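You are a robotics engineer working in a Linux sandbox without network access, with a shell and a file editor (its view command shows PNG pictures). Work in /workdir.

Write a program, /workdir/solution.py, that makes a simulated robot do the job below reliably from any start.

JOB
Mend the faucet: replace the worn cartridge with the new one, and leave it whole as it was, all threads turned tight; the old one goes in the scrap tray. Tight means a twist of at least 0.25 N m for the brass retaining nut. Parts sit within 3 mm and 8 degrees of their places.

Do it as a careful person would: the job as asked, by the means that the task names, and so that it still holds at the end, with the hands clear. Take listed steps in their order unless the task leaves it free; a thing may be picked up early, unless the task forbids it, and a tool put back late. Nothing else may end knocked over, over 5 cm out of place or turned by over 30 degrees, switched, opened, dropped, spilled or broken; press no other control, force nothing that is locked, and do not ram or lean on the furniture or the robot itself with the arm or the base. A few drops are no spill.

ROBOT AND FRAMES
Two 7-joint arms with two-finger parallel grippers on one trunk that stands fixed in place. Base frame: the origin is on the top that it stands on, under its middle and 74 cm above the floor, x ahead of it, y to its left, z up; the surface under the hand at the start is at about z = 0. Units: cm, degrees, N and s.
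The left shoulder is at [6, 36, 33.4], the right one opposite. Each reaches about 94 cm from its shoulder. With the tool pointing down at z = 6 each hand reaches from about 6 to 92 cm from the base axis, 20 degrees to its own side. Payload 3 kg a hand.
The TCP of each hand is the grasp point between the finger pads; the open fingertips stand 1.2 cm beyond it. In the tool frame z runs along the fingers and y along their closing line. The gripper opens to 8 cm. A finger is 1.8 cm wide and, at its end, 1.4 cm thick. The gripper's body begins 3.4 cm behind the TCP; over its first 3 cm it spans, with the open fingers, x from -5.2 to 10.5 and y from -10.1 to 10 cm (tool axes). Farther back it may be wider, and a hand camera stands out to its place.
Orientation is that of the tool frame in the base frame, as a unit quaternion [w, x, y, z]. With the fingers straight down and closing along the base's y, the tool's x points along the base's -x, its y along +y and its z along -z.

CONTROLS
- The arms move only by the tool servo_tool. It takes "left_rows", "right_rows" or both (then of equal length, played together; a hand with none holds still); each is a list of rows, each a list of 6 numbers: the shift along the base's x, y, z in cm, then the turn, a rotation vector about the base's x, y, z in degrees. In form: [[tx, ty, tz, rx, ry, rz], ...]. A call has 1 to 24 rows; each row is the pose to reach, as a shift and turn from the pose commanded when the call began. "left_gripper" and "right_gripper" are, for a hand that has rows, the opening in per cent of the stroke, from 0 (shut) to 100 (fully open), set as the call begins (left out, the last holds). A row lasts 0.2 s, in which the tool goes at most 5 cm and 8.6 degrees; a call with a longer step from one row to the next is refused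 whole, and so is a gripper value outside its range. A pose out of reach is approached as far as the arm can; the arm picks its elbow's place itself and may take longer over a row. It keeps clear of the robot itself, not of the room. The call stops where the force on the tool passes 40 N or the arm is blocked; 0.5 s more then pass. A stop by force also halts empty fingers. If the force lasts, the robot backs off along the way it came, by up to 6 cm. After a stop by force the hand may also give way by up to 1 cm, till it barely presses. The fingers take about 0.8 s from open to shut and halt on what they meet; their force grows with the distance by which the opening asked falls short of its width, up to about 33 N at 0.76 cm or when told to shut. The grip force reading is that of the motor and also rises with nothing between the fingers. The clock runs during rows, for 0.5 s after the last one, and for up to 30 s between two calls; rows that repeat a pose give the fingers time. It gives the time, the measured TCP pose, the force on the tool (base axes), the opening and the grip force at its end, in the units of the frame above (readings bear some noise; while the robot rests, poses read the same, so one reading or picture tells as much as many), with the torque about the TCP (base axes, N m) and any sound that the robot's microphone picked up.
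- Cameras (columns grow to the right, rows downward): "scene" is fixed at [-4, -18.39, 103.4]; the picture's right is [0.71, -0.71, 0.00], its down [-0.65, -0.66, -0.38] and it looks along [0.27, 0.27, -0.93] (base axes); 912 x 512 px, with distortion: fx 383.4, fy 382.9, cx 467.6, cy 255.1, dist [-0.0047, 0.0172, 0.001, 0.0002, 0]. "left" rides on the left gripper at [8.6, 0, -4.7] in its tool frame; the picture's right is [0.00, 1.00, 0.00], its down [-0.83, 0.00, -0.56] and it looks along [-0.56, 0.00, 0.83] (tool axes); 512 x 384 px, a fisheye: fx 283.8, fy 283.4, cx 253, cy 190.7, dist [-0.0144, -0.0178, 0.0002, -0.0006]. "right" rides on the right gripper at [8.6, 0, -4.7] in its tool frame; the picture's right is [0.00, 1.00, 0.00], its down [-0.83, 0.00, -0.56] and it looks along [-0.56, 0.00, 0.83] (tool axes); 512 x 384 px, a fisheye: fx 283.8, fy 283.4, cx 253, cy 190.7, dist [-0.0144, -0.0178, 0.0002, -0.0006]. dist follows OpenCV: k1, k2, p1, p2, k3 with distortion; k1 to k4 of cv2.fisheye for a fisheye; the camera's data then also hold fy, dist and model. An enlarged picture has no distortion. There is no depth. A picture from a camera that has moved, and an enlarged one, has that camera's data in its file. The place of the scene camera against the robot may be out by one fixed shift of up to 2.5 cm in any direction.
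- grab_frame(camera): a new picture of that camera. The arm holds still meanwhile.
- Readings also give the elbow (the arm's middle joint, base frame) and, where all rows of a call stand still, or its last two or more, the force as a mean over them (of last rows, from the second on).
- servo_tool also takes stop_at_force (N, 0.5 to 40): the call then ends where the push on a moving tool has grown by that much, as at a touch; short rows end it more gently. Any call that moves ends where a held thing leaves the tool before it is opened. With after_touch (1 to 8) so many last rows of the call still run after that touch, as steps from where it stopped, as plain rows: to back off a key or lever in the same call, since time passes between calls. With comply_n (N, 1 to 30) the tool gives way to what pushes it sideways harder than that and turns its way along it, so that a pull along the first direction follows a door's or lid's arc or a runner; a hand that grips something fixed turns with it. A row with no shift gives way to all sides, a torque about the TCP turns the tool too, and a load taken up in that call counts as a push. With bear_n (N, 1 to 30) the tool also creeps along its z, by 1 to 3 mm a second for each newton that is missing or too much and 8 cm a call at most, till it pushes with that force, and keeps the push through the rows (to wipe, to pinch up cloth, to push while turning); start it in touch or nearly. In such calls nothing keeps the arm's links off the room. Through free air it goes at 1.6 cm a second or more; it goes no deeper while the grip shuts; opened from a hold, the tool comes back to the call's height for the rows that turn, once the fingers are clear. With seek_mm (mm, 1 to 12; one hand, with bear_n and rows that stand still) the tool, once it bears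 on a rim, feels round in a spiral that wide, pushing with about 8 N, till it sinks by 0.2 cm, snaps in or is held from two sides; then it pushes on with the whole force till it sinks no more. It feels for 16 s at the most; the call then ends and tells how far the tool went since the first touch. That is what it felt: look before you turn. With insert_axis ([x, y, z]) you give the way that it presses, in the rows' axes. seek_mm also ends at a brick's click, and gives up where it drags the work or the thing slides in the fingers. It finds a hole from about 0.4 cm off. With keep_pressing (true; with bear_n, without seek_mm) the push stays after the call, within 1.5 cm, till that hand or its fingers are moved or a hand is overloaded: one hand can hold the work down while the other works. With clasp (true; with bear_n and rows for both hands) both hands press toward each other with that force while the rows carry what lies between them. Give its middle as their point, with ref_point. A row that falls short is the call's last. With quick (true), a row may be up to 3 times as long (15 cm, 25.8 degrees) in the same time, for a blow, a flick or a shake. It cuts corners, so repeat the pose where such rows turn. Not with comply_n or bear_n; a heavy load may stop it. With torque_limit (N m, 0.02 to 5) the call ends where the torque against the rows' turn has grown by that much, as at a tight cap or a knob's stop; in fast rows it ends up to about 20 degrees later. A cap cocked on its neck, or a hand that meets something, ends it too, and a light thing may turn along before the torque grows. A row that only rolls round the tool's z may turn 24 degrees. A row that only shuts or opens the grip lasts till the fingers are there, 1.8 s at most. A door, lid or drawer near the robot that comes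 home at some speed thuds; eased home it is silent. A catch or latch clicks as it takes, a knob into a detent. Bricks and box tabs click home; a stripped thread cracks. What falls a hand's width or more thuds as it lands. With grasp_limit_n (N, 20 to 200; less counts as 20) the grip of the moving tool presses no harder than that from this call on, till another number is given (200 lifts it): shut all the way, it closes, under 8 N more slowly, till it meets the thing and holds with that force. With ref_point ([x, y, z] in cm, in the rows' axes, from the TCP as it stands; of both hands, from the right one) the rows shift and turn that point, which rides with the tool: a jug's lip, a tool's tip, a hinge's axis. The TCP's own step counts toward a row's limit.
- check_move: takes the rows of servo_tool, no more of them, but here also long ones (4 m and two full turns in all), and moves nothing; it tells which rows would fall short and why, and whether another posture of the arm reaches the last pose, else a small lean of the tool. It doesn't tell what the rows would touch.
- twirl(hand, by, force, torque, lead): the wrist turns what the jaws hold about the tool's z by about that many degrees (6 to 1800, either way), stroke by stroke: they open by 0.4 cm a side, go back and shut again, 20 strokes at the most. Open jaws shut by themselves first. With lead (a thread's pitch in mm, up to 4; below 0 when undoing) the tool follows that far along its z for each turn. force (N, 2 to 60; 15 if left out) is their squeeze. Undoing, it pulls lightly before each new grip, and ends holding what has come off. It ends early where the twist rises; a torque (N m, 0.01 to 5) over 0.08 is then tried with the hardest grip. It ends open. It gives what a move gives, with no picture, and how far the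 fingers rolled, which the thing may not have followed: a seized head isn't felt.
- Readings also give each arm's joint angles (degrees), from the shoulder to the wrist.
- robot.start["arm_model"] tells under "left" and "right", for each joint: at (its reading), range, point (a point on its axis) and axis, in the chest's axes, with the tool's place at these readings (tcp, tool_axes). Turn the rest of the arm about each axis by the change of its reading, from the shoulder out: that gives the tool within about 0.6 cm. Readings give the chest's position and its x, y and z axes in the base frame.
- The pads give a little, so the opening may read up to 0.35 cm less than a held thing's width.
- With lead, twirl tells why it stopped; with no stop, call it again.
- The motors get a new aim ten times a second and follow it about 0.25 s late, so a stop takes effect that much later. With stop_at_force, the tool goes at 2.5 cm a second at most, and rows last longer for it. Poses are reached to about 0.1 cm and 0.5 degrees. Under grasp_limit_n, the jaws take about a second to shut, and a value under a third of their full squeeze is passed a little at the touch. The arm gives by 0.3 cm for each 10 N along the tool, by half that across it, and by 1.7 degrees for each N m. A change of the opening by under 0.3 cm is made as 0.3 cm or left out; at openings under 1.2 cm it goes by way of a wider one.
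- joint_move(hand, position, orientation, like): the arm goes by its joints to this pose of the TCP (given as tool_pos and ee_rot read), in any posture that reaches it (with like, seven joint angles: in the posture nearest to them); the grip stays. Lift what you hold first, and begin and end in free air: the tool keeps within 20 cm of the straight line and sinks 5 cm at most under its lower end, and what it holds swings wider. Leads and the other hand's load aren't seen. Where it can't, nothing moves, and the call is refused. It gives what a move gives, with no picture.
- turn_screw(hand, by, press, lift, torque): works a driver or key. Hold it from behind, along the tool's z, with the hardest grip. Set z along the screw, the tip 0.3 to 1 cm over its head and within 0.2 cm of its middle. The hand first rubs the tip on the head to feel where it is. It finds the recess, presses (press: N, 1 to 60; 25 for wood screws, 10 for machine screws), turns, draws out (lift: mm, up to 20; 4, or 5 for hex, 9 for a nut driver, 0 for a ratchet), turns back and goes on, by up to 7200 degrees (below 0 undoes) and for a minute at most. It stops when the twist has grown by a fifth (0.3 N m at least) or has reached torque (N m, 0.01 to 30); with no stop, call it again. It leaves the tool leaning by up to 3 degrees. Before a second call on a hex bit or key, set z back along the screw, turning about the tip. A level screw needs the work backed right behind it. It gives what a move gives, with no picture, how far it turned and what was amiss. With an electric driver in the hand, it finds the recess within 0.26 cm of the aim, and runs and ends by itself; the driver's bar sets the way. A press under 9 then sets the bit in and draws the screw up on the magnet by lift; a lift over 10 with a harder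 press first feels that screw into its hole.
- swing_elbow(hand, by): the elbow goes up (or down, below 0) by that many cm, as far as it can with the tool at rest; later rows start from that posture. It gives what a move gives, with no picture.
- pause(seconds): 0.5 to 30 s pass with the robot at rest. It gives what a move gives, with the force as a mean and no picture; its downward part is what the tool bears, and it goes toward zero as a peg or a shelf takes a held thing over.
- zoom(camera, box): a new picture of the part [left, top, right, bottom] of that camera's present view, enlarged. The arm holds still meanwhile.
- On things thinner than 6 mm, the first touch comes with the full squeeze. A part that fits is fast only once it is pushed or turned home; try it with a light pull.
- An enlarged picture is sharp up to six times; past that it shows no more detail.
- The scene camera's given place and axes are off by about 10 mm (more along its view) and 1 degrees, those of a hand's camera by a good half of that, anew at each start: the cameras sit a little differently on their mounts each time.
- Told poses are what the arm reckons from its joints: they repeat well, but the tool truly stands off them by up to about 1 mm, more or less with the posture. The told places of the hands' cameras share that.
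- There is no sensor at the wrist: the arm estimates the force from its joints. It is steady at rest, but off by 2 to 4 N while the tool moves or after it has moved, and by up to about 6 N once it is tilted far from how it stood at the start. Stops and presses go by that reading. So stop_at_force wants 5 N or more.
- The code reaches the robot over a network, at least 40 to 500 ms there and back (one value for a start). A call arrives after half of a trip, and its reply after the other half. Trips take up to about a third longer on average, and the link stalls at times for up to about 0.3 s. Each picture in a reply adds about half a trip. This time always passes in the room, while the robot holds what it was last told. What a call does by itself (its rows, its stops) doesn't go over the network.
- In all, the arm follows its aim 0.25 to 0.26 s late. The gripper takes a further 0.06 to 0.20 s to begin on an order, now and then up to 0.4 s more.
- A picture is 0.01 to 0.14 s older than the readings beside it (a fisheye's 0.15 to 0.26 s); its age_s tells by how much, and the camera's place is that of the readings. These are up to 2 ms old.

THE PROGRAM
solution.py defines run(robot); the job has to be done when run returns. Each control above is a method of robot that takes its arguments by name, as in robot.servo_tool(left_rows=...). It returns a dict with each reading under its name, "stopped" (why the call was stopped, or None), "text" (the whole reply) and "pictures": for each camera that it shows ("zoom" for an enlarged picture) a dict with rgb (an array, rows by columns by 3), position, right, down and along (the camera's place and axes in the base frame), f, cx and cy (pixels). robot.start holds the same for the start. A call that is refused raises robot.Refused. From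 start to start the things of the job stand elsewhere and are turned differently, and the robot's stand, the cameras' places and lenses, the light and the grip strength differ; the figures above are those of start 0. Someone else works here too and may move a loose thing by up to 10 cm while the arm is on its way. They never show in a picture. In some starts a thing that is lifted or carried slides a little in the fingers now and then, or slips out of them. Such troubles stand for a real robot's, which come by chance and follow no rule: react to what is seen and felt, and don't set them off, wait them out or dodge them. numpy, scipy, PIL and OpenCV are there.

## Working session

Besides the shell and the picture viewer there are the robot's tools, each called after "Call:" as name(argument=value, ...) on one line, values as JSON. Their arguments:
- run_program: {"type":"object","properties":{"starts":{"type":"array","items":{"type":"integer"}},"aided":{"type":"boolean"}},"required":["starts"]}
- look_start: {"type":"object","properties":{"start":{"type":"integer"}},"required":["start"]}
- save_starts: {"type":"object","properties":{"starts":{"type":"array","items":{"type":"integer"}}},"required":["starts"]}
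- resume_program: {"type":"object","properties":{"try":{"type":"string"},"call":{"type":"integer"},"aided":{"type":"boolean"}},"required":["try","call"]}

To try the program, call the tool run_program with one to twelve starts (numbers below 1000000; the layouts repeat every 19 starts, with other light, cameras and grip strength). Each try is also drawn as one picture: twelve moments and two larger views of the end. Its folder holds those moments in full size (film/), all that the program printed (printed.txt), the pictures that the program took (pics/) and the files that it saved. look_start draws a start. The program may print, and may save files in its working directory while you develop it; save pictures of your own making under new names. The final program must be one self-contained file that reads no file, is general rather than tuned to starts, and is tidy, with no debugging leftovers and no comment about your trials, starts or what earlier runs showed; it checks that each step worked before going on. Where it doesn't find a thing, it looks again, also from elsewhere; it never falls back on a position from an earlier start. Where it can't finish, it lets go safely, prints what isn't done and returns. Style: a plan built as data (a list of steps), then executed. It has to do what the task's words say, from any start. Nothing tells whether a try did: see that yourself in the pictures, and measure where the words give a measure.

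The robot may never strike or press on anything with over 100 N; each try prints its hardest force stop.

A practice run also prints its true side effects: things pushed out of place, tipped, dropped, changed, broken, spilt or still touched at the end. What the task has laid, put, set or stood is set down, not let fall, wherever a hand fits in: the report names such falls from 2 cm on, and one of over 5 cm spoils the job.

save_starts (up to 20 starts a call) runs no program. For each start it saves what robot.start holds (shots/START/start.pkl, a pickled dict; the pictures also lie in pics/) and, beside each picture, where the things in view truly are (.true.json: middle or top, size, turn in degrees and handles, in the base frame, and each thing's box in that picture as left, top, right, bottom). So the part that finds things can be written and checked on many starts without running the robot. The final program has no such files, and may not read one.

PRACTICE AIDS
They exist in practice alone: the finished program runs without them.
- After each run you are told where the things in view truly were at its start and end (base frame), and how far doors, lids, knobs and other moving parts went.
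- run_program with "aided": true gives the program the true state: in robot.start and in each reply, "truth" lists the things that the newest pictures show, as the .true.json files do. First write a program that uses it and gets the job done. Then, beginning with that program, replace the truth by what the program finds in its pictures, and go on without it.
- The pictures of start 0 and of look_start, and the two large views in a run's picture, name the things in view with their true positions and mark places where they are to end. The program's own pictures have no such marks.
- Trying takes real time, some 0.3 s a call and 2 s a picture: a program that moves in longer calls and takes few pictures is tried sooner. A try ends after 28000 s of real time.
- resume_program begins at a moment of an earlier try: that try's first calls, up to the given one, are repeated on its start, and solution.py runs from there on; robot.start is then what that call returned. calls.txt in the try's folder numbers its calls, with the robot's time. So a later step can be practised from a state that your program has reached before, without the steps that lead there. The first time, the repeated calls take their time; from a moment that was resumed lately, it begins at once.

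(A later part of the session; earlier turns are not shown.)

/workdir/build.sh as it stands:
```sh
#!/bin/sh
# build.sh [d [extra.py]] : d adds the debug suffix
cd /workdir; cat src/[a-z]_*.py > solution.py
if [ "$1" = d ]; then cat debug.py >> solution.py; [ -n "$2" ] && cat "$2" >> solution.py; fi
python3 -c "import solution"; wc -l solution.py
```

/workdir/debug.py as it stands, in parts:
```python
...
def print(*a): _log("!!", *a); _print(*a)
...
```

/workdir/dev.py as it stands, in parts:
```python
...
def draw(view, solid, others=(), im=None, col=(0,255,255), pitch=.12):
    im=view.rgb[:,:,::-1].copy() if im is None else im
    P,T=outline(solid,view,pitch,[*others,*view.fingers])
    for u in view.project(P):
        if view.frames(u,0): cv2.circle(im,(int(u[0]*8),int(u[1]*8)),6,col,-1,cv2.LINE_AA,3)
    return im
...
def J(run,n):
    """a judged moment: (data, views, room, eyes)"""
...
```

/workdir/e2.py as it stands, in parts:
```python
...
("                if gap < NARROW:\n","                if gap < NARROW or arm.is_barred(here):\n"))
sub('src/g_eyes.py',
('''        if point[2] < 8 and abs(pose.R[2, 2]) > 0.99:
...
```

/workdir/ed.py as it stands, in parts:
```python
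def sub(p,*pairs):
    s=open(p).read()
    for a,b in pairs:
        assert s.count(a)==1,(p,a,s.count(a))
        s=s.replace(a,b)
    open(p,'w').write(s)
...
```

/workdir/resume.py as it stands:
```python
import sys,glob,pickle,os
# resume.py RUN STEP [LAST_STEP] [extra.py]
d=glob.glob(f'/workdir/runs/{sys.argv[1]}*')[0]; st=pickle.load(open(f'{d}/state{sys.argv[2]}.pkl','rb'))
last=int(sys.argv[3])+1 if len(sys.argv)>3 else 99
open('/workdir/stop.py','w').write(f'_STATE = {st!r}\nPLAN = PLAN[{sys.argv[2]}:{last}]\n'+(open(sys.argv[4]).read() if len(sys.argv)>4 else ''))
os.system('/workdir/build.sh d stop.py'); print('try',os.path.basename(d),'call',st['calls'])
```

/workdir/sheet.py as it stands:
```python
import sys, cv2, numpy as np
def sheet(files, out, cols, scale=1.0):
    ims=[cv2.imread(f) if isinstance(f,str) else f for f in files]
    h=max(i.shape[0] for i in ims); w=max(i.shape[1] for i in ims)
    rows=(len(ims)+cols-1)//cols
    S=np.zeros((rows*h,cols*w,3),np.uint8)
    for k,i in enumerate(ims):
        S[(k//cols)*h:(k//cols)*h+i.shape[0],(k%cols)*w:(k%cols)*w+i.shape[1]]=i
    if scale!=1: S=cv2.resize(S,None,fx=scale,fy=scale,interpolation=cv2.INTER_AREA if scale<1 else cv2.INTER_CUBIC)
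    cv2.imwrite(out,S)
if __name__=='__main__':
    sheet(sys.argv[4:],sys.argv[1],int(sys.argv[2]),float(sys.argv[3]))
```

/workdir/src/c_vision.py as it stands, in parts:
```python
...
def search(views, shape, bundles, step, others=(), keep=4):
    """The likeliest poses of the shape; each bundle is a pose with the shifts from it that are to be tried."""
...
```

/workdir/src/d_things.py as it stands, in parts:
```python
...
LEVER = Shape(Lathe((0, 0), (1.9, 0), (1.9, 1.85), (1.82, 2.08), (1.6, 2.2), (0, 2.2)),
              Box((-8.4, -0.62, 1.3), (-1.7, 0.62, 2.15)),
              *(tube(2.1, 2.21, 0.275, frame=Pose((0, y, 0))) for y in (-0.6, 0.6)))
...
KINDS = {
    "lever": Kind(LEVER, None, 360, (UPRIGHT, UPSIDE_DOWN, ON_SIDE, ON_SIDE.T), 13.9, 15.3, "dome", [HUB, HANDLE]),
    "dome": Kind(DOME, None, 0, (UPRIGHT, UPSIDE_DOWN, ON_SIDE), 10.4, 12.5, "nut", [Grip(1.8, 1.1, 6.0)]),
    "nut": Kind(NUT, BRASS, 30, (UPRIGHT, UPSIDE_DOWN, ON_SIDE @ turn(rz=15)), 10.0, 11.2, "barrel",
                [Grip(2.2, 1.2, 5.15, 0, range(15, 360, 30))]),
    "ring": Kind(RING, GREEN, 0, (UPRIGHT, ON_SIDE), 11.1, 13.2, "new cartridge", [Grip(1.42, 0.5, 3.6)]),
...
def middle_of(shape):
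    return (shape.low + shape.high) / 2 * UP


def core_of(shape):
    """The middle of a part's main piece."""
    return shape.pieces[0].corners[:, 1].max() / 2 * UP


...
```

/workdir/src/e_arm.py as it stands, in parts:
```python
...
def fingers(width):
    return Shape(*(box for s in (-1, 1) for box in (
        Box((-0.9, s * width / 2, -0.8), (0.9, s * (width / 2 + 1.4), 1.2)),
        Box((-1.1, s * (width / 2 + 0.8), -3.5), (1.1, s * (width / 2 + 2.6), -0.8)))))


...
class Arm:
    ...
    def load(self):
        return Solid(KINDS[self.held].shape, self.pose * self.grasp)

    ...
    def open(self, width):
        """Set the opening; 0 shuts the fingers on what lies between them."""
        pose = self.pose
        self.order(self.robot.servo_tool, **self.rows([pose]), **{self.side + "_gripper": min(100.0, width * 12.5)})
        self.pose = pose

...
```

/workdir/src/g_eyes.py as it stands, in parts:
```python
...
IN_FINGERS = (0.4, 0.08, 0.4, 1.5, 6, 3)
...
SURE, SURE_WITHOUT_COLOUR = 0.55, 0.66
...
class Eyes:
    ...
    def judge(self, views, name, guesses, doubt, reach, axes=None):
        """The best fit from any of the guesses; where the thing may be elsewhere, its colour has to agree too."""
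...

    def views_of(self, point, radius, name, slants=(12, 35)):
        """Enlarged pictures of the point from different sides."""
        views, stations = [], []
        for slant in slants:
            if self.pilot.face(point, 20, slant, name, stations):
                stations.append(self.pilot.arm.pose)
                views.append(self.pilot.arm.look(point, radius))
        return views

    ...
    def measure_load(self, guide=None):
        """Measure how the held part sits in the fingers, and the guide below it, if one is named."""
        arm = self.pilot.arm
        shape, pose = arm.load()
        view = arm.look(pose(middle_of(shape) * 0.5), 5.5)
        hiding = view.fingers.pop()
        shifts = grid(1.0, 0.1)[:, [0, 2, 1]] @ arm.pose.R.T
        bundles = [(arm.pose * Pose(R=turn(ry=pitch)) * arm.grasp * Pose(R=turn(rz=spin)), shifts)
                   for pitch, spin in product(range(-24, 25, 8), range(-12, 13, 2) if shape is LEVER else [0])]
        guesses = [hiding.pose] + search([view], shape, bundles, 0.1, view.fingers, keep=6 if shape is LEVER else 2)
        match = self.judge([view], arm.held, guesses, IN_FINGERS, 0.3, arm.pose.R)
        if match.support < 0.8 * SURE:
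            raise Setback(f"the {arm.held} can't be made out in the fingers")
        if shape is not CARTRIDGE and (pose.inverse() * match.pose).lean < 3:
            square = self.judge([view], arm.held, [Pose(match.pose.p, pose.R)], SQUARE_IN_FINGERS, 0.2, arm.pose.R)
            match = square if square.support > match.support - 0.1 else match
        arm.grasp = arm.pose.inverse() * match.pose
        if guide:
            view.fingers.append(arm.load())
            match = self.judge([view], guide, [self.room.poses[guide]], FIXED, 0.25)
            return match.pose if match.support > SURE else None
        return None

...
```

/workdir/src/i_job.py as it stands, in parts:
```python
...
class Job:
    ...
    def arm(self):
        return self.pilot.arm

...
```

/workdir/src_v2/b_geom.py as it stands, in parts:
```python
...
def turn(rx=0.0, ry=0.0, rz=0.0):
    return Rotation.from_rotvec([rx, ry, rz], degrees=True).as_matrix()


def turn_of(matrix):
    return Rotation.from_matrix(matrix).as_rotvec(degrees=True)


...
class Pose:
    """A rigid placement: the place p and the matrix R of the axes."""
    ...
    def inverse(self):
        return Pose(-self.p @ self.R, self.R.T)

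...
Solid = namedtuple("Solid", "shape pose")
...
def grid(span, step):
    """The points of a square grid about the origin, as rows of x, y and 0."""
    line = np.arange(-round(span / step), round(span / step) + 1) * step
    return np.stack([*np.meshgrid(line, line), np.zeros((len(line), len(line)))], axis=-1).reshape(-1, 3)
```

```bash
cd /workdir; python3 resume.py 037_start48 6 6 x_hand.py
```

```text
1918 solution.py
try 037_start48 call 145
```

Call:
resume_program(try="037_start48", call=145, aided=true)

```text
start 48: the program ran to its end; ended at 777 s after 339 calls; force stops 0; side effects: faucet dome is still touched; picture: runs/039_start48/film.png
truly, at the start (base frame, cm): cartridge middle [24.8, -20.9, 3.4], turned 142.0 degrees; faucet lever middle [19.2, 0.0, 14.8], turned -90.0 degrees; trim dome middle [22.5, 0.0, 11.9], turned -90.0 degrees; scrap tray top [22.5, 20.0, 0.4], turned -90.0 degrees; leaflet middle [46.6, -3.0, 13.3], turned -85.0 degrees
truly, at the end (base frame, cm): cartridge middle [35.5, 29.4, 3.4], turned 5.0 degrees; faucet lever middle [34.9, -42.0, 1.1], turned -52.0 degrees; brass retaining nut middle [22.5, 0.0, 11.2], turned -90.0 degrees; trim dome middle [46.1, -38.7, 3.4], turned -117.0 degrees; worn cartridge middle [22.3, 0.0, 11.9], turned -90.0 degrees; scrap tray top [22.5, 20.0, 0.4], turned -90.0 degrees; leaflet middle [46.6, -3.0, 13.3], turned -85.0 degrees
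shift lever: the lever slipped out of the fingers
shift dome: the dome doesn't come to stand where it should
shift dome: the dome can't be made out in the fingers
take the hands away: the dome doesn't come to stand where it should
take the hands away: the dome doesn't come to stand where it should
Not done: shift dome; take the hands away
```

```bash
cd /workdir; cat lg.sh; cat runs/039_start48/log.txt | cut -c1-230
```

```text
#!/bin/sh
# lg.sh RUN_start : condensed log
grep -v " j[0-9][0-9][0-9] " /workdir/runs/$1*/log.txt | sed -e "s/the force on the tool changed by as much as was asked.*/TOUCH/; s/\['stops so far[^]]*\]//; s/, 'stops so far[^]]*//; s/servo_tool/servo/; s/the commanded pose.* \[/[/" | cut -c1-${2:-200}
[148 4s] STEP 17 shift lever
[148 5s]  plan lever (0 calls): None
[150 12s]  plan lever (2 calls): left w3.8 pick [ 28.87 -31.09   1.59] y-59 l15 -> [ 32.5 -40.    1.6] y121 l15
[156 22s]   j001 lever: [ 28.86 -31.08   2.2 ] y-22.6 l179.7 sup 0.89 err [ 0.16 -0.02 -0.  ] yaw 178
[159 26s]    servo_tool left p=[28.79, -30.91, 1.53] F=[-1.4, 1.3, 0.2] Tz=0.01 w=3.71   
[164 34s]     REFUSED joint_move [ 32.5 -40.   12.6] it found no way there; nothing moved
[165 36s]    servo_tool left p=[29.55, -32.53, 12.16] F=[-1.1, 1.0, 0.0] Tz=0.13 w=0.0 stopped in row 4 (left hand): the held thing left the tool; the commanded pose is now the measured one thud 
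[165 36s] !! shift lever: the lever slipped out of the fingers
[169 43s]   j002 lever: [ 28.29 -29.8   -0.14] y-23.2 l17.0 sup 0.69 err [ 0.31 -0.21 -0.63] yaw -177
[169 45s]   j003 lever: [ 28.11 -29.53   2.04] y-26.9 l172.2 sup 0.77 err [ 0.15 -0.2  -0.2 ] yaw 179
[169 47s]   j004 lever: [ 29.03 -27.57   1.75] y-23.1 l86.1 sup 0.49 err [0.62 0.69 0.35] yaw -177
[169 48s]   j005 lever: [ 27.68 -30.72   1.72] y-22.8 l93.4 sup 0.52 err [ 0.13 -0.45  0.29] yaw -177
[177 64s]   j006 lever: [ 28.28 -29.63   0.29] y-28.3 l8.9 sup 0.53 err [ 0.29 -0.06 -0.21] yaw 178
[177 66s]   j007 lever: [ 28.07 -29.55   2.07] y-25.4 l176.3 sup 0.91 err [ 0.14 -0.23 -0.24] yaw -179
[177 67s]   j008 lever: [ 29.36 -28.15   2.21] y-26.5 l90.6 sup 0.30 err [0.97 0.3  0.86] yaw 179
[177 69s]   j009 lever: [ 28.16 -29.93   1.73] y-15.4 l93.0 sup 0.33 err [ 0.33 -0.01  0.38] yaw -169
[177 69s]   j010 lever: [ 28.08 -29.54   2.19] y-25.5 l180.0 sup 0.68 err [ 0.15 -0.14 -0.01] yaw -180
[177 69s]  plan lever (0 calls): None
[179 81s]  plan lever (2 calls): left w3.8 pick [ 28.07 -29.61   1.65] y-64 l12 -> [ 32.5  -39.97   1.78] y117 l15
[185 87s]   j011 lever: [ 28.1  -29.6    2.07] y-26.7 l179.3 sup 0.79 err [ 0.2  -0.15 -0.17] yaw 179
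[188 92s]    servo_tool left p=[28.04, -29.57, 1.59] F=[-2.8, 0.7, 0.6] Tz=-0.04 w=3.74   
[193 99s]     REFUSED joint_move [ 32.5 -40.   12.6] it found no way there; nothing moved
[198 115s]   j012 lever: [ 32.58 -40.14   6.32] y154.3 l179.5 sup 0.79 err [ 0.02 -0.16 -0.04] yaw 179
[198 115s]   j013 lever: [ 32.61 -40.17   6.34] y154.6 l179.8 sup 0.67 err [ 0.04 -0.17 -0.07] yaw 180
[201 123s]     REFUSED joint_move [40.   0.9 38.1] it found no way there; nothing moved
[205 157s]   j014 lever: [39.92  1.27 37.85] y-0.1 l90.3 sup 0.79 err [ 0.07 -0.13 -0.11] yaw 89
[205 157s]   j015 lever: [39.93  1.26 37.86] y-0.1 l89.9 sup 0.48 err [ 0.1  -0.14  0.14] yaw 89
[210 173s]    servo_tool right p=[39.96, -0.06, 37.81] F=[2.0, -2.2, 0.0] Tz=0.29 w=3.73   
[219 191s]   j016 lever: [ 37.38 -39.95   3.77] y37.3 l0.0 sup 0.89 err [ 0.1  -0.04 -0.07] yaw 0
[219 191s]   j017 lever: [ 37.37 -39.97   3.77] y37.1 l0.0 sup 0.81 err [ 0.08 -0.03 -0.03] yaw 0
[221 197s]    servo_tool right p=[37.62, -40.06, 1.5] F=[2.4, -0.8, 0.8] Tz=-0.01 w=3.73 stopped in row 10 (right hand): the force on the tool changed by as much as was asked; the commanded pose now   
[225 202s]   j018 lever: [ 37.4 -40.   -0. ] y37.5 l0.0 sup 0.84 err [-0.08  0.02  0.  ] yaw -1
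[229 211s]   j019 lever: [ 37.46 -39.93  -0.22] y38.1 l2.4 sup 0.91 err [ 0.04  0.03 -0.18] yaw 0
[229 213s]   j020 lever: [ 37.81 -40.48   2.04] y33.4 l162.5 sup 0.67 err [-0.03 -0.03  0.08] yaw -5
[229 215s]   j021 lever: [ 37.63 -39.64   1.78] y27.2 l84.9 sup 0.60 err [ 0.34 -0.1   0.71] yaw -11
[229 218s]   j022 lever: [ 38.86 -41.47   1.87] y36.4 l81.5 sup 0.62 err [ 0.7  -0.52  0.95] yaw -2
[237 242s]   j023 lever: [ 37.48 -40.    -0.1 ] y37.8 l0.6 sup 0.75 err [ 0.    0.01 -0.12] yaw -0
[237 243s]   j024 lever: [ 37.62 -39.82   2.11] y37.5 l171.1 sup 0.65 err [ 0.27  0.09 -0.18] yaw -0
[237 244s]   j025 lever: [ 37.23 -39.31   1.54] y37.9 l81.6 sup 0.47 err [ 0.44 -0.17  0.57] yaw -0
[237 246s]   j026 lever: [ 38.38 -41.5    1.57] y37.0 l85.7 sup 0.38 err [ 0.23 -0.58  0.46] yaw -1
[237 246s]   j027 lever: [ 37.49 -40.01  -0.01] y37.8 l0.0 sup 0.72 err [ 0.02 -0.   -0.  ] yaw -0
[237 246s] STEP 18 topple
[241 277s]  plan new cartridge (4 calls): left w2.3 pick [ 24.76 -21.17   4.19] y8 l15 -> [ 10.   -15.     4.19] y-127 l15
[247 285s]   j028 new cartridge: [ 24.73 -21.19  -0.  ] y-128.5 l0.0 sup 0.61 err [ 0.05 -0.13 -0.  ] yaw -0
[250 289s]    servo_tool left p=[24.75, -21.07, 4.16] F=[-1.0, -0.1, 0.6] Tz=0.01 w=2.27   
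[263 312s]   j029 new cartridge: [  7.87 -17.62  -0.12] y8.9 l1.3 sup 0.78 err [-0.05  0.08 -0.12] yaw -88
[263 313s]   j030 new cartridge: [  9.34 -15.18   1.9 ] y33.6 l89.6 sup 0.30 err [ 3.81 -0.01 -1.28] yaw -63
[263 313s]   j031 new cartridge: [  6.74 -18.31   1.56] y119.4 l88.6 sup 0.21 err [ 1.93  1.   -1.62] yaw 22
[277 334s]   j032 new cartridge: [  7.9  -17.59  -0.19] y-83.4 l0.9 sup 0.65 err [ 0.05  0.26 -0.19] yaw 180
[277 335s]   j033 new cartridge: [  9.32 -16.84   1.48] y-72.2 l89.9 sup 0.26 err [-1.47 -0.76 -1.72] yaw -169
[277 336s]   j034 new cartridge: [  9.28 -16.84   1.68] y-57.0 l92.8 sup 0.29 err [-1.54 -0.72 -1.75] yaw -154
[277 336s]   j035 new cartridge: [  7.88 -17.61  -0.  ] y-82.1 l0.0 sup 0.52 err [ 0.05  0.28 -0.  ] yaw -179
[277 336s] STEP 19 right it
[279 351s]  plan new cartridge (2 calls): left w2.3 pick [  7.87 -17.64   4.2 ] y-143 l14 -> [ 27.5  -32.49   4.39] y-143 l15
[285 357s]   j036 new cartridge: [  7.8  -17.69  -0.19] y97.3 l0.9 sup 0.69 err [-0.   -0.23 -0.2 ] yaw 0
[288 360s]    servo_tool left p=[7.71, -17.67, 4.23] F=[-1.3, -0.9, -0.5] Tz=0.19 w=2.26   
[295 373s]   j037 new cartridge: [ 27.37 -32.79   3.97] y96.1 l1.6 sup 0.86 err [-0.24 -0.31 -0.23] yaw 0
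[297 378s]    servo_tool left p=[27.58, -32.39, 4.24] F=[-0.8, 0.4, -0.1] Tz=0.09 w=2.26 stopped in row 13 (left hand): the force on the tool changed by as much as was asked; the commanded pose now l  
[301 383s]   j038 new cartridge: [ 27.89 -32.32  -0.  ] y97.0 l0.0 sup 0.58 err [ 0.11 -0.01 -0.  ] yaw -0
[301 383s] STEP 20 topple 2
[303 396s]  plan new cartridge (2 calls): left w1.0 pick [ 27.89 -32.32   6.1 ] y-173 l0 -> [40.  30.   6.1] y-173 l0
[310 402s]   j039 new cartridge: [ 27.9  -32.39  -0.01] y98.4 l0.0 sup 0.69 err [ 0.13 -0.09 -0.01] yaw 1
[313 405s]    servo_tool left p=[27.82, -32.33, 6.11] F=[-0.4, 1.6, -0.9] Tz=0.01 w=0.96   
[328 430s]   j040 new cartridge: [35.44 29.53 -0.09] y33.9 l2.4 sup 0.72 err [-0.08  0.05 -0.09] yaw -61
[328 430s]   j041 new cartridge: [38.86 30.64  1.84] y139.4 l87.4 sup 0.33 err [ 0.21 -0.   -1.21] yaw 44
[328 430s]   j042 new cartridge: [38.62 30.56  1.86] y-67.4 l90.7 sup 0.38 err [-0.09  0.02 -1.44] yaw -162
[339 446s]   j043 new cartridge: [35.51 29.64  0.04] y-85.1 l0.9 sup 0.83 err [-0.01  0.38  0.04] yaw 180
[339 447s]   j044 new cartridge: [34.68 28.69  1.51] y-24.8 l88.9 sup 0.24 err [ 1.95  1.26 -1.63] yaw -120
[339 448s]   j045 new cartridge: [36.74 28.9   1.64] y-121.7 l88.5 sup 0.20 err [-1.63  1.32 -1.53] yaw 143
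[339 449s]   j046 new cartridge: [35.5  29.57  0.  ] y-84.7 l0.0 sup 0.71 err [-0.02  0.36  0.  ] yaw -180
[339 449s] STEP 21 pass it
[339 450s]  plan new cartridge (0 calls): None
[339 450s] STEP 6 take off the dome
[341 456s]  plan dome (2 calls): right w6.0 pick [22.53  0.05 12.2 ] y59 l0 -> [ 47.5 -40.    1.8] y59 l0
[348 463s]   j047 dome: [22.46 -0.02 10.4 ] y-0.7 l0.0 sup 0.85 err [-0.03 -0.02  0.05] yaw -1
[351 467s]    servo_tool right p=[22.5, 0.01, 12.18] F=[2.1, -1.0, 0.1] Tz=-0.24 w=5.97   
[352 469s]    servo_tool right p=[22.47, -0.05, 12.98] F=[1.5, -2.5, -3.3] Tz=-0.26 w=5.95  pop 
[359 482s]   j048 dome: [ 47.46 -40.     3.92] y-0.7 l1.0 sup 0.74 err [-0.02  0.03 -0.03] yaw -1
[359 483s]   j049 dome: [ 47.46 -39.98   3.96] y-0.7 l0.1 sup 0.65 err [-0.03  0.02  0.01] yaw -1
[361 488s]    servo_tool right p=[47.6, -40.01, 1.81] F=[1.7, -2.0, 0.0] Tz=-0.14 w=5.95 stopped in row 10 (right hand): the force on the tool changed by as much as was asked; the commanded pose now   
[365 493s]   j050 dome: [ 47.52 -40.02  -0.  ] y-0.6 l0.0 sup 0.85 err [-0.07 -0.02 -0.05] yaw -1
[365 493s] STEP 23 flip dome
[367 510s]  plan dome (2 calls): right w6.0 pick [ 47.52 -40.02   1.8 ] y59 l0 -> [10.  17.5  1.8] y149 l0
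[374 516s]   j051 dome: [ 47.55 -40.01  -0.  ] y-0.6 l0.0 sup 0.83 err [-0.04 -0.01 -0.05] yaw -1
[377 520s]    servo_tool right p=[47.56, -40.06, 1.78] F=[3.0, -1.1, -1.6] Tz=-0.08 w=5.98   
[387 542s]   j052 dome: [12.4  16.12  2.71] y89.2 l2.5 sup 0.75 err [-0.06  0.05 -0.14] yaw 0
[387 542s]   j053 dome: [12.35 16.14  2.76] y89.2 l0.1 sup 0.62 err [-0.05  0.05 -0.09] yaw 0
[392 556s]   j054 dome: [39.92  1.15 38.04] y179.8 l90.2 sup 0.71 err [-0.09  0.1   0.03] yaw -82
[392 556s]   j055 dome: [39.91  1.16 38.02] y-179.9 l89.9 sup 0.65 err [-0.1   0.11  0.02] yaw -82
[397 570s]    servo_tool left p=[39.86, 0.03, 38.04] F=[0.6, -0.2, -1.1] Tz=0.28 w=6.05   
[406 590s]   j056 dome: [ 30.1  -35.08   6.92] y120.2 l178.1 sup 0.73 err [ 0.06 -0.11 -0.03] yaw -179
[406 591s]   j057 dome: [ 30.2  -35.08   6.84] y119.9 l180.0 sup 0.41 err [ 0.2  -0.07 -0.11] yaw -179
[408 599s]    servo_tool left p=[29.94, -34.93, 2.14] F=[-2.4, -1.6, 0.2] Tz=0.16 w=6.02 stopped in row 11 (left hand): the force on the tool changed by as much as was asked; the commanded pose now l  
[416 608s]   j058 dome: [ 29.46 -34.64  -0.56] y0.0 l0.5 sup 0.60 err [-0.53  0.25 -0.61] yaw 61
[416 608s]   j059 dome: [ 29.98 -34.87   3.1 ] y0.4 l171.6 sup 0.76 err [ 0.17 -0.11 -0.03] yaw 61
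[416 610s]   j060 dome: [ 30.59 -34.08   2.84] y-70.9 l85.3 sup 0.57 err [-0.87  0.3   1.37] yaw -10
[424 619s]   j061 dome: [ 30.09 -35.27   0.3 ] y-0.0 l3.8 sup 0.50 err [ 0.06 -0.27  0.25] yaw 61
[424 619s]   j062 dome: [ 30.13 -34.99   3.05] y-0.2 l178.7 sup 0.85 err [ 0.15 -0.12 -0.1 ] yaw 61
[424 620s]   j063 dome: [ 30.68 -34.31   2.78] y-39.7 l91.6 sup 0.41 err [-0.31 -0.61  1.14] yaw 21
[424 620s]   j064 dome: [ 30.14 -35.     3.1 ] y-0.5 l180.0 sup 0.78 err [ 0.15 -0.1  -0.05] yaw 61
[424 620s] STEP 24 shift dome
[424 621s]  plan dome (0 calls): None
[426 631s]  plan dome (2 calls): left w6.0 pick [ 30.14 -35.     2.  ] y-105 l0 -> [ 15.  -17.5   2. ] y-105 l0
[433 636s]   j065 dome: [ 30.12 -34.99   3.09] y-0.4 l180.0 sup 0.80 err [ 0.13 -0.09 -0.06] yaw 61
[436 640s]    servo_tool left p=[30.16, -34.9, 2.07] F=[-2.2, 0.8, 0.4] Tz=0.2 w=6.06   
[443 657s]   j066 dome: [ 15.1  -17.66   6.95] y-0.3 l179.7 sup 0.79 err [ 0.12 -0.05 -0.1 ] yaw 60
[443 657s]   j067 dome: [ 15.09 -17.69   6.96] y-0.4 l179.7 sup 0.60 err [ 0.1  -0.1  -0.09] yaw 60
[448 670s]   j068 dome: [40.16  1.71 37.93] y180.0 l90.1 sup 0.76 err [ 0.05 -0.14  0.03] yaw 89
[448 670s]   j069 dome: [40.17  1.72 37.96] y-180.0 l90.0 sup 0.64 err [ 0.06 -0.13  0.06] yaw 89
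[453 682s]    servo_tool right p=[40.11, -0.05, 37.97] F=[2.1, -2.7, 0.0] Tz=0.52 w=6.11   
[462 703s]   j070 dome: [ 47.41 -40.     5.34] y-164.2 l14.1 sup 0.71 err [ 0.29 -0.01  1.44] yaw 122
[464 711s]    servo_tool right p=[47.52, -40.02, 1.91] F=[0.4, -0.8, -0.6] Tz=-0.27 w=6.11 stopped in row 7 (right hand): the force on the tool changed by as much as was asked; the commanded pose now l  
[464 711s] !! shift dome: the dome doesn't come to stand where it should
[471 727s]   j071 dome: [ 46.64 -39.05   6.26] y-155.4 l83.5 sup 0.44 err [ 1.24 -1.23 -0.46] yaw -156
[471 727s] !! shift dome: the dome can't be made out in the fingers
[471 727s] STEP 16 take the hands away
[475 734s]   j072 dome: [ 46.79 -39.19   6.1 ] y-172.0 l77.9 sup 0.48 err [ 1.36 -1.37 -0.47] yaw -173
[475 734s]   j073 dome: [ 46.79 -39.18   6.1 ] y-171.7 l78.0 sup 0.33 err [ 1.36 -1.36 -0.47] yaw -173
[477 740s] !! take the hands away: the dome doesn't come to stand where it should
[482 750s]   j074 dome: [ 46.43 -38.95   6.86] y-163.1 l81.9 sup 0.58 err [ 1.33 -1.33 -0.72] yaw -144
[482 750s]   j075 dome: [ 46.38 -38.91   6.91] y-155.7 l84.1 sup 0.37 err [ 1.28 -1.29 -0.72] yaw -137
[484 757s] !! take the hands away: the dome doesn't come to stand where it should
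[484 757s] !! Not done: shift dome; take the hands away
[484 757s] end
```

View /workdir/runs/039_start48/film.png

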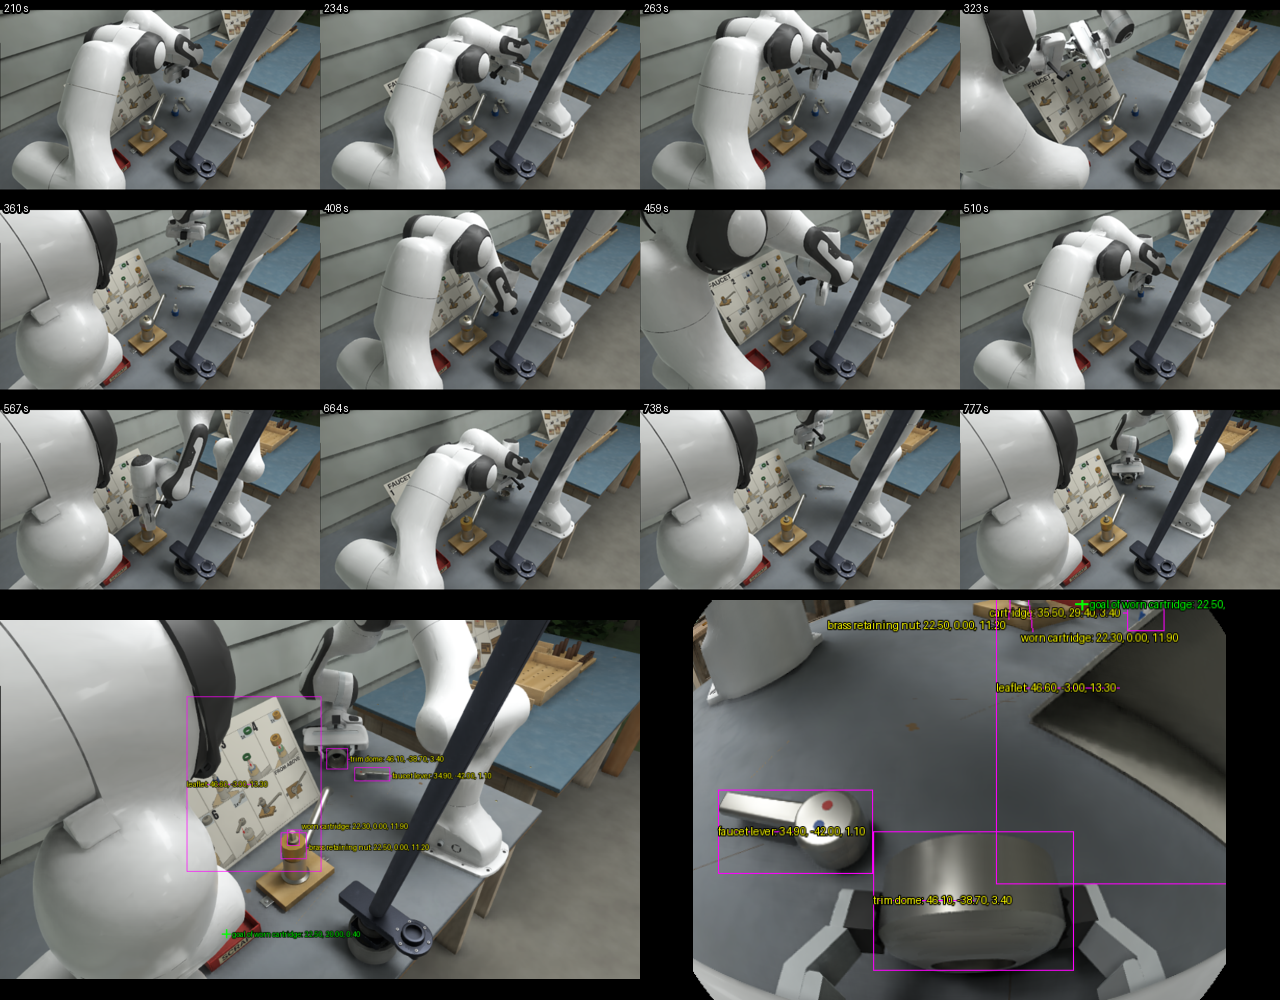

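```bash
cd /workdir; cat show.py; python3 show.py 039_start48 3 0.8 66 68 70 71 72 74; grep -E "^(44[5-9]|45[0-9]|46[0-9]) " runs/039_start48/trace.txt | cut -c1-220
```

```text
import sys,glob,cv2
from sheet import sheet
# show.py run cols scale n1 n2 a-b ... : sheet of the judge overlays
d=glob.glob(f'/workdir/runs/{sys.argv[1]}*')[0]; ims=[]
for a in sys.argv[4:]:
    lo,hi=(a.split('-')+[a])[:2]
    for n in range(int(lo),int(hi)+1):
        im=cv2.imread(f'{d}/j{n:03d}.jpg')
        if im is not None: ims+=[im[:,i:i+512] for i in range(0,im.shape[1],512)]
sheet(ims,'/workdir/v/a.png',int(sys.argv[2]),float(sys.argv[3]))
445 t711 joint left [ 15.1  -17.54  13.03] y-105 l0 w6.06 J[80.8, 17.4, -0.4, 129.0, 0.3, 33.5, -25.2] E[8.8, 18.9, 61.1] F[-0.7, -0.3, -1.0] T[-0.02, -0.08, -0.03]
446 t715 joint left [40.1   0.86 38.07] y105 l89 w6.05 J[27.3, -17.0, 0.0, 151.8, 109.5, 70.4, 56.8] E[4.8, 36.6, 66.01] F[0.4, -1.0, -0.5] T[-0.16, -0.09, 0.28]
449 t718 servo right [ 44.94 -38.03  54.98] y45 l0 w7.57 J[-2.1, -28.2, -0.7, 114.8, -0.2, 93.3, -47.6] E[-1.69, -35.81, 65.11] F[2.6, -0.1, -1.5] T[0.18, 0.08, -0.01]
451 t721 joint right [40.16 -9.1  37.86] y-45 l90 w7.57 J[12.5, -21.8, 0.0, 157.4, 99.4, 81.3, -1.5] E[2.01, -36.9, 65.8] F[2.0, -2.6, -0.7] T[0.09, -0.11, 0.2]
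452 t725 servo right [40.15 -0.04 38.02] y-45 l90 w7.57 J[19.5, -16.1, 8.4, 151.4, 112.2, 72.6, -3.6] E[4.7, -35.19, 66.01] F[2.7, -2.2, -1.4] T[0.46, -0.27, 0.52]
453 t727 servo right [40.11 -0.05 37.97] y-45 l90 w6.11 J[19.5, -16.3, 8.5, 151.4, 112.0, 72.4, -3.8] E[4.62, -35.2, 65.99] F[2.1, -2.7, 0.0] T[0.07, -0.3, 0.52]
454 t728 servo left [40.1   0.84 38.05] y105 l89 w7.65 J[27.3, -17.0, 0.0, 151.7, 109.4, 70.4, 56.8] E[4.8, 36.6, 66.01] F[0.2, -0.7, -1.2] T[-0.33, -0.23, 0.27]
455 t731 servo left [40.05  9.85 38.23] y105 l89 w7.65 J[20.2, -23.4, -8.3, 157.5, 96.0, 78.2, 59.6] E[1.61, 38.9, 65.6] F[0.6, -0.5, -0.6] T[-0.2, -0.2, -0.01]
457 t734 joint left [44.99 38.08 55.03] y-45 l0 w7.65 J[-2.0, -28.2, -0.7, 114.7, -0.4, 93.3, -47.8] E[-1.6, 35.79, 65.21] F[-2.7, 0.5, 0.8] T[-0.05, -0.17, 0.04]
459 t738 joint right [ 47.51 -40.03  24.81] y0 l0 w6.11 J[-6.0, -15.7, 0.5, 149.4, 0.2, 46.1, -5.9] E[5.41, -35.9, 66.1] F[0.8, 1.3, -1.0] T[-0.11, 0.08, 0.01]
460 t740 joint right [ 47.47 -39.96   5.78] y0 l0 w6.11 J[-5.8, 14.6, 0.3, 152.1, 0.1, 13.2, -5.8] E[21.9, -37.6, 61.9] F[2.7, -1.0, 0.1] T[0.19, 0.22, -0.11]
463 t744 servo right [ 47.48 -40.     2.44] y-0 l14 w6.11 J[-10.3, 24.1, 3.9, 156.7, 0.1, -14.7, -6.8] E[26.2, -39.11, 58.89] F[2.2, -0.2, 4.5] T[0.03, 0.36, 0.08]
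464 t746 servo right [ 47.52 -40.02   1.91] y-0 l15 w6.11 J[-10.2, 25.5, 3.8, 156.4, 0.1, -16.4, -6.8] E[26.82, -39.2, 58.38] F[0.4, -0.8, -0.6] T[0.16, -0.13, -0.27]
465 t747 servo right [ 47.4  -39.92   5.76] y-0 l14 w6.11 J[-10.2, 16.6, 4.2, 159.2, 0.1, -9.9, -6.3] E[22.7, -38.41, 61.29] F[1.5, -2.3, 0.6] T[0.26, 0.25, 0.03]
467 t751 joint right [ 47.45 -39.84  12.9 ] y-0 l15 w6.08 J[-4.8, 0.6, 1.9, 161.7, 12.9, 3.1, -15.6] E[14.6, -36.52, 64.89] F[1.9, -0.9, -1.0] T[0.19, 0.08, -0.23]
468 t754 joint right [ 46.76 -39.22  12.79] y-45 l63 w6.08 J[-16.9, 30.5, -0.3, 114.8, 25.1, 94.9, 15.3] E[28.1, -42.79, 56.5] F[0.4, 0.0, -2.3] T[0.42, -0.03, -0.01]
469 t755 joint right [ 46.8  -39.18   7.06] y-45 l63 w6.08 J[-16.7, 37.7, -0.2, 112.8, 25.3, 89.9, 13.2] E[30.79, -43.51, 53.4] F[0.5, -1.1, -0.2] T[0.21, -0.3, 0.09]
```

View /workdir/v/a.png

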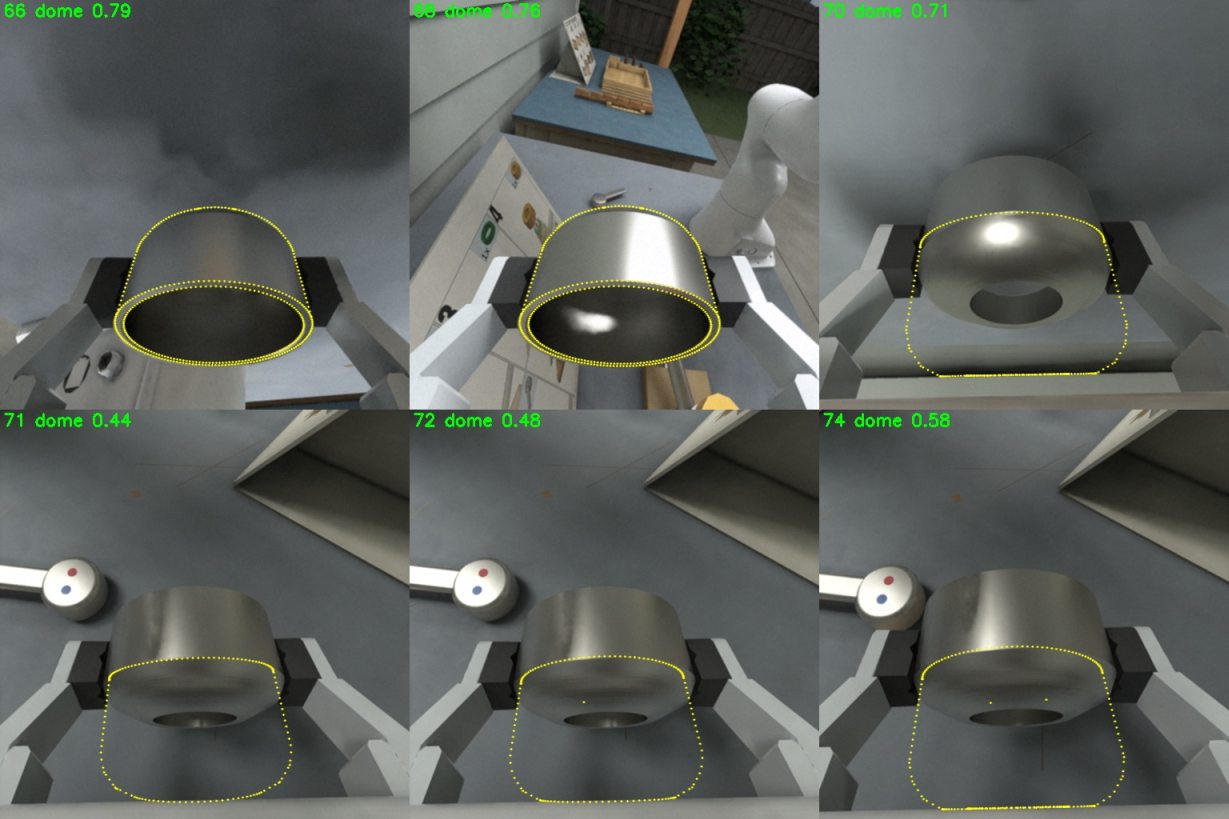

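```bash
cd /workdir; cat dev.py; cat t_v.py; ls runs | tail -40 | tr '\n' ' '; du -sh runs
```

```text
import glob, pickle, sys, time
for f in sorted(glob.glob('/workdir/src/[a-z]_*.py')): exec(compile(open(f).read(),f,'exec'))
from sheet import sheet
np.set_printoptions(precision=3, suppress=True, linewidth=170)
def draw(view, solid, others=(), im=None, col=(0,255,255), pitch=.12):
    im=view.rgb[:,:,::-1].copy() if im is None else im
    P,T=outline(solid,view,pitch,[*others,*view.fingers])
    for u in view.project(P):
        if view.frames(u,0): cv2.circle(im,(int(u[0]*8),int(u[1]*8)),6,col,-1,cv2.LINE_AA,3)
    return im
import types
def J(run,n):
    """a judged moment: (data, views, room, eyes)"""
    d=pickle.load(open(glob.glob(f'/workdir/runs/{run}*')[0]+f'/j{n:03d}.pkl','rb'))
    room=Room(); room.poses={k:Pose(*v) for k,v in d['room'].items()}; V=[]
    for pic,m,grey,f in d['views']:
        own=[Solid(s,Pose(*p)) for s,p in zip([fingers(round(d['width'],1)),Shape(HAND.pieces[0],pitch=9),KINDS[d['held'] or 'ring'].shape],f)]
        V.append(View({**pic,'rgb':cv2.imdecode(pic['rgb'],1)},Pose(*m),grey,own))
    return d,V,room,Eyes(types.SimpleNamespace(room=room))
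from dev import *
ims=[]
for a in sys.argv[1:]:
    run,n=a.split(':'); d,V,room,eyes=J(run,int(n)); name=d['name']; t0=time.time()
    if d['doubt'][2]==0.5: m=eyes.spot_on_faucet(V,name)
    else:
        v=V[0]; c=v.cast(v.centre*0+v.size/2,0) if len(V)==1 and d['reach']>.5 else Pose(*d['guesses'][0])(middle_of(KINDS[name].shape))
        m=eyes.spot(V,name,c,15,.35) if d['reach']>.5 else eyes.spot(V,name,c,2,.2)
    sh=KINDS[name].shape; t=d['truth']
    print(a,name,'old %.2f'%d['support'],'new %.2f'%m.support, m.pose and (m.pose.p.round(1),round(m.pose.lean),'err',(m.pose((sh.low+sh.high)/2)-t['centre']).round(1)),'%.0fs'%(time.time()-t0),flush=True)
    for v in V[:2]:
        im=draw(v,Solid(sh,m.pose),room.solids(name)) if m.pose else v.rgb[:,:,::-1].copy(); cv2.putText(im,f'{a[-8:]} {m.support:.2f}',(4,20),0,.7,(0,255,0),2); ims.append(cv2.resize(im,(512,512)))
sheet(ims,'v/a.png',4,.62)
028_start3 029_start3 030_start3 031_start3 032_start8 033_start19 033_start20 033_start21 033_start27 034_start23 034_start25 034_start29 034_start30 034_start31 034_start32 034_start33 034_start34 034_start35 034_start37 034_start38 034_start39 035_start30 036_start0 036_start12 036_start13 036_start6 037_start40 037_start41 037_start43 037_start44 037_start45 037_start46 037_start47 037_start48 037_start50 037_start52 037_start53 037_start55 038_start48 039_start48 2.0G	runs
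```

```bash
cd /workdir; cat > t_g.py <<'E'
from dev import *
import re,os
rows=[]
for run in sorted(glob.glob('runs/03[4-9]_*')):
    b=os.path.basename(run)
    for f in sorted(glob.glob(run+'/j*.pkl')):
        d=pickle.load(open(f,'rb'))
        if tuple(d['doubt'])==IN_FINGERS and d['pose'] is not None:
            name=d['name']; sh=KINDS[name].shape; g=Pose(*d['guesses'][0]); m=Pose(*d['pose']); off=g.inverse()*m; mid=middle_of(sh)
            t=d['truth']; err=np.linalg.norm(m((sh.low+sh.high)/2)-t['centre']) if t and 'centre' in t else -1
            rows.append((b,int(f[-7:-4]),name,d['support'],np.linalg.norm(off(mid)-mid),np.linalg.norm(turn_of(off.R)),err))
print(len(rows))
for r in rows:
    if r[4]>.45 or r[5]>8 or r[6]>.45 or r[3]<.55: print('%s j%d %s sup %.2f shift %.2f turn %.0f err %.2f'%r)
for name in KINDS:
    a=np.array([r[3:] for r in rows if r[2]==name])
    if len(a): print(name,len(a),np.percentile(a,[5,50,95],axis=0).T.round(2).tolist())
E
python3 t_g.py
```

```text
293
034_start23 j17 dome sup 0.78 shift 0.51 turn 2 err 0.09
034_start33 j46 worn cartridge sup 0.88 shift 0.47 turn 2 err 0.05
034_start34 j13 lever sup 0.70 shift 0.85 turn 26 err 2.36
034_start34 j14 lever sup 0.84 shift 0.89 turn 27 err 0.13
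034_start38 j21 nut sup 0.94 shift 0.11 turn 8 err 0.11
034_start39 j21 nut sup 0.89 shift 0.45 turn 2 err 0.13
037_start45 j38 ring sup 0.89 shift 0.29 turn 31 err 0.13
037_start50 j93 new cartridge sup 0.93 shift 0.50 turn 1 err 0.28
038_start48 j2 lever sup 0.60 shift 0.24 turn 12 err 0.92
038_start48 j3 lever sup 0.58 shift 0.16 turn 16 err 1.57
038_start48 j4 lever sup 0.59 shift 0.20 turn 6 err 1.42
039_start48 j37 new cartridge sup 0.86 shift 0.22 turn 2 err 0.45
039_start48 j70 dome sup 0.71 shift 1.31 turn 15 err 1.47
039_start48 j71 dome sup 0.44 shift 0.92 turn 6 err 1.81
039_start48 j72 dome sup 0.48 shift 1.00 turn 0 err 1.98
039_start48 j74 dome sup 0.58 shift 0.09 turn 2 err 2.01
lever 49 [[0.62, 0.84, 0.89], [0.01, 0.06, 0.23], [0.17, 0.69, 14.3], [0.07, 0.16, 1.22]]
dome 76 [[0.67, 0.74, 0.79], [0.01, 0.12, 0.34], [0.12, 1.94, 3.36], [0.08, 0.14, 0.55]]
nut 46 [[0.88, 0.92, 0.95], [0.0, 0.05, 0.29], [0.19, 0.74, 6.62], [0.05, 0.11, 0.19]]
ring 53 [[0.78, 0.83, 0.89], [0.01, 0.05, 0.19], [0.07, 0.4, 0.99], [0.03, 0.11, 0.2]]
worn cartridge 14 [[0.87, 0.91, 0.93], [0.09, 0.22, 0.4], [1.21, 2.59, 3.26], [0.05, 0.15, 0.34]]
new cartridge 55 [[0.85, 0.91, 0.95], [0.0, 0.04, 0.31], [0.12, 0.41, 2.6], [0.16, 0.26, 0.36]]
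```

```bash
cd /workdir; cat ed.py; python3 - <<'E'
from ed import *
sub('src/g_eyes.py','''        hiding = view.fingers.pop()
        shifts = grid(1.0, 0.1)[:, [0, 2, 1]] @ arm.pose.R.T
        bundles = [(arm.pose * Pose(R=turn(ry=pitch)) * arm.grasp * Pose(R=turn(rz=spin)), shifts)
                   for pitch, spin in product(range(-24, 25, 8), range(-12, 13, 2) if shape is LEVER else [0])]
        guesses = [hiding.pose] + search([view], shape, bundles, 0.1, view.fingers, keep=6 if shape is LEVER else 2)
        match = self.judge([view], arm.held, guesses, IN_FINGERS, 0.3, arm.pose.R)
        if match.support < 0.8 * SURE:
''','''        match = self.spot_in_fingers(view, arm.held, arm.pose, view.fingers.pop().pose)
        if match.support < 0.8 * SURE:
''')
sub('src/g_eyes.py','''    def views_of(self''','''    def spot_in_fingers(self, view, name, tool, pose):
        """The best match for a held part; the farther it would have slid from that pose, the clearer it must be."""
        shape, matches = KINDS[name].shape, []
        grasp, core = tool.inverse() * pose, core_of(shape)
        spins = range(-12, 13, 2) if shape is LEVER else [0]

        def merit(match):
            return match.support - 0.1 * min(1.2, np.linalg.norm((match.pose or pose)(core) - pose(core)))

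        for span, pitches in ((1.0, range(-24, 25, 8)), (2.0, range(-90, 91, 10))):
            shifts = grid(span, span / 10)[:, [0, 2, 1]] @ tool.R.T
            bundles = [(tool * Pose(R=turn(ry=pitch)) * grasp * Pose(R=turn(rz=spin)), shifts)
                       for pitch, spin in product(pitches, spins)]
            guesses = [pose] + search([view], shape, bundles, span / 10, view.fingers, keep=6 if shape is LEVER else 3)
            matches += [self.judge([view], name, [guess], IN_FINGERS, 0.3, tool.R) for guess in guesses]
            if max(matches, key=merit).support > SURE_WITHOUT_COLOUR:
                break
        return max(matches, key=merit)

    def views_of(self''')
E
cat > t_g2.py <<'E'
from dev import *
import os
def one(b,n):
    d,V,room,eyes=J(b,n); name=d['name']; sh=KINDS[name].shape; t=d['truth']; t0=time.time()
    v=V[0]; v.fingers=v.fingers[:2]
    m=eyes.spot_in_fingers(v,name,Pose(*d['tool']),Pose(*d['guesses'][0]))
    e=lambda p: np.linalg.norm(p((sh.low+sh.high)/2)-t['centre']) if t and 'centre' in t and p else -1
    return name,d['support'],e(Pose(*d['pose'])),m.support,e(m.pose),time.time()-t0,m,v
if sys.argv[1]=='all':
    for run in sorted(glob.glob('runs/03[4-9]_*')):
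        b=os.path.basename(run)
        for f in sorted(glob.glob(run+'/j*.pkl')):
            d=pickle.load(open(f,'rb'))
            if tuple(d['doubt'])==IN_FINGERS and d['pose'] is not None and d['name'] in('lever','dome'):
                r=one(b,int(f[-7:-4]))
                if abs(r[2]-r[4])>.08 or r[4]>.4: print(b,f[-7:-4],'%s old %.2f err %.2f new %.2f err %.2f %.0fs'%r[:6],flush=True)
else:
    ims=[]
    for a in sys.argv[1:]:
        b,n=a.split(':'); r=one(b,int(n)); print(a,'%s old %.2f err %.2f new %.2f err %.2f %.0fs'%r[:6],flush=True)
        ims.append(draw(r[7],Solid(KINDS[r[0]].shape,r[6].pose)))
    sheet(ims,'v/a.png',4,.6)
E
python3 t_g2.py 039_start48:70 039_start48:71 039_start48:72 039_start48:74 038_start48:2 038_start48:3 038_start48:4 034_start34:13
```

```text
def sub(p,*pairs):
    s=open(p).read()
    for a,b in pairs:
        assert s.count(a)==1,(p,a,s.count(a))
        s=s.replace(a,b)
    open(p,'w').write(s)
def cut(p,start,end,new):
    s=open(p).read(); a=s.index(start); b=s.index(end,a) if end else len(s)
    open(p,'w').write(s[:a]+new+s[b:])Traceback (most recent call last):
  File "<stdin>", line 2, in <module>
  File "/workdir/ed.py", line 3, in sub
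    for a,b in pairs:
        ^^^
ValueError: too many values to unpack (expected 2)
Traceback (most recent call last):
  File "/workdir/t_g2.py", line 20, in <module>
    b,n=a.split(':'); r=one(b,int(n)); print(a,'%s old %.2f err %.2f new %.2f err %.2f %.0fs'%r[:6],flush=True)
                        ~~~^^^^^^^^^^
  File "/workdir/t_g2.py", line 6, in one
    m=eyes.spot_in_fingers(v,name,Pose(*d['tool']),Pose(*d['guesses'][0]))
      ^^^^^^^^^^^^^^^^^^^^
AttributeError: 'Eyes' object has no attribute 'spot_in_fingers'
```

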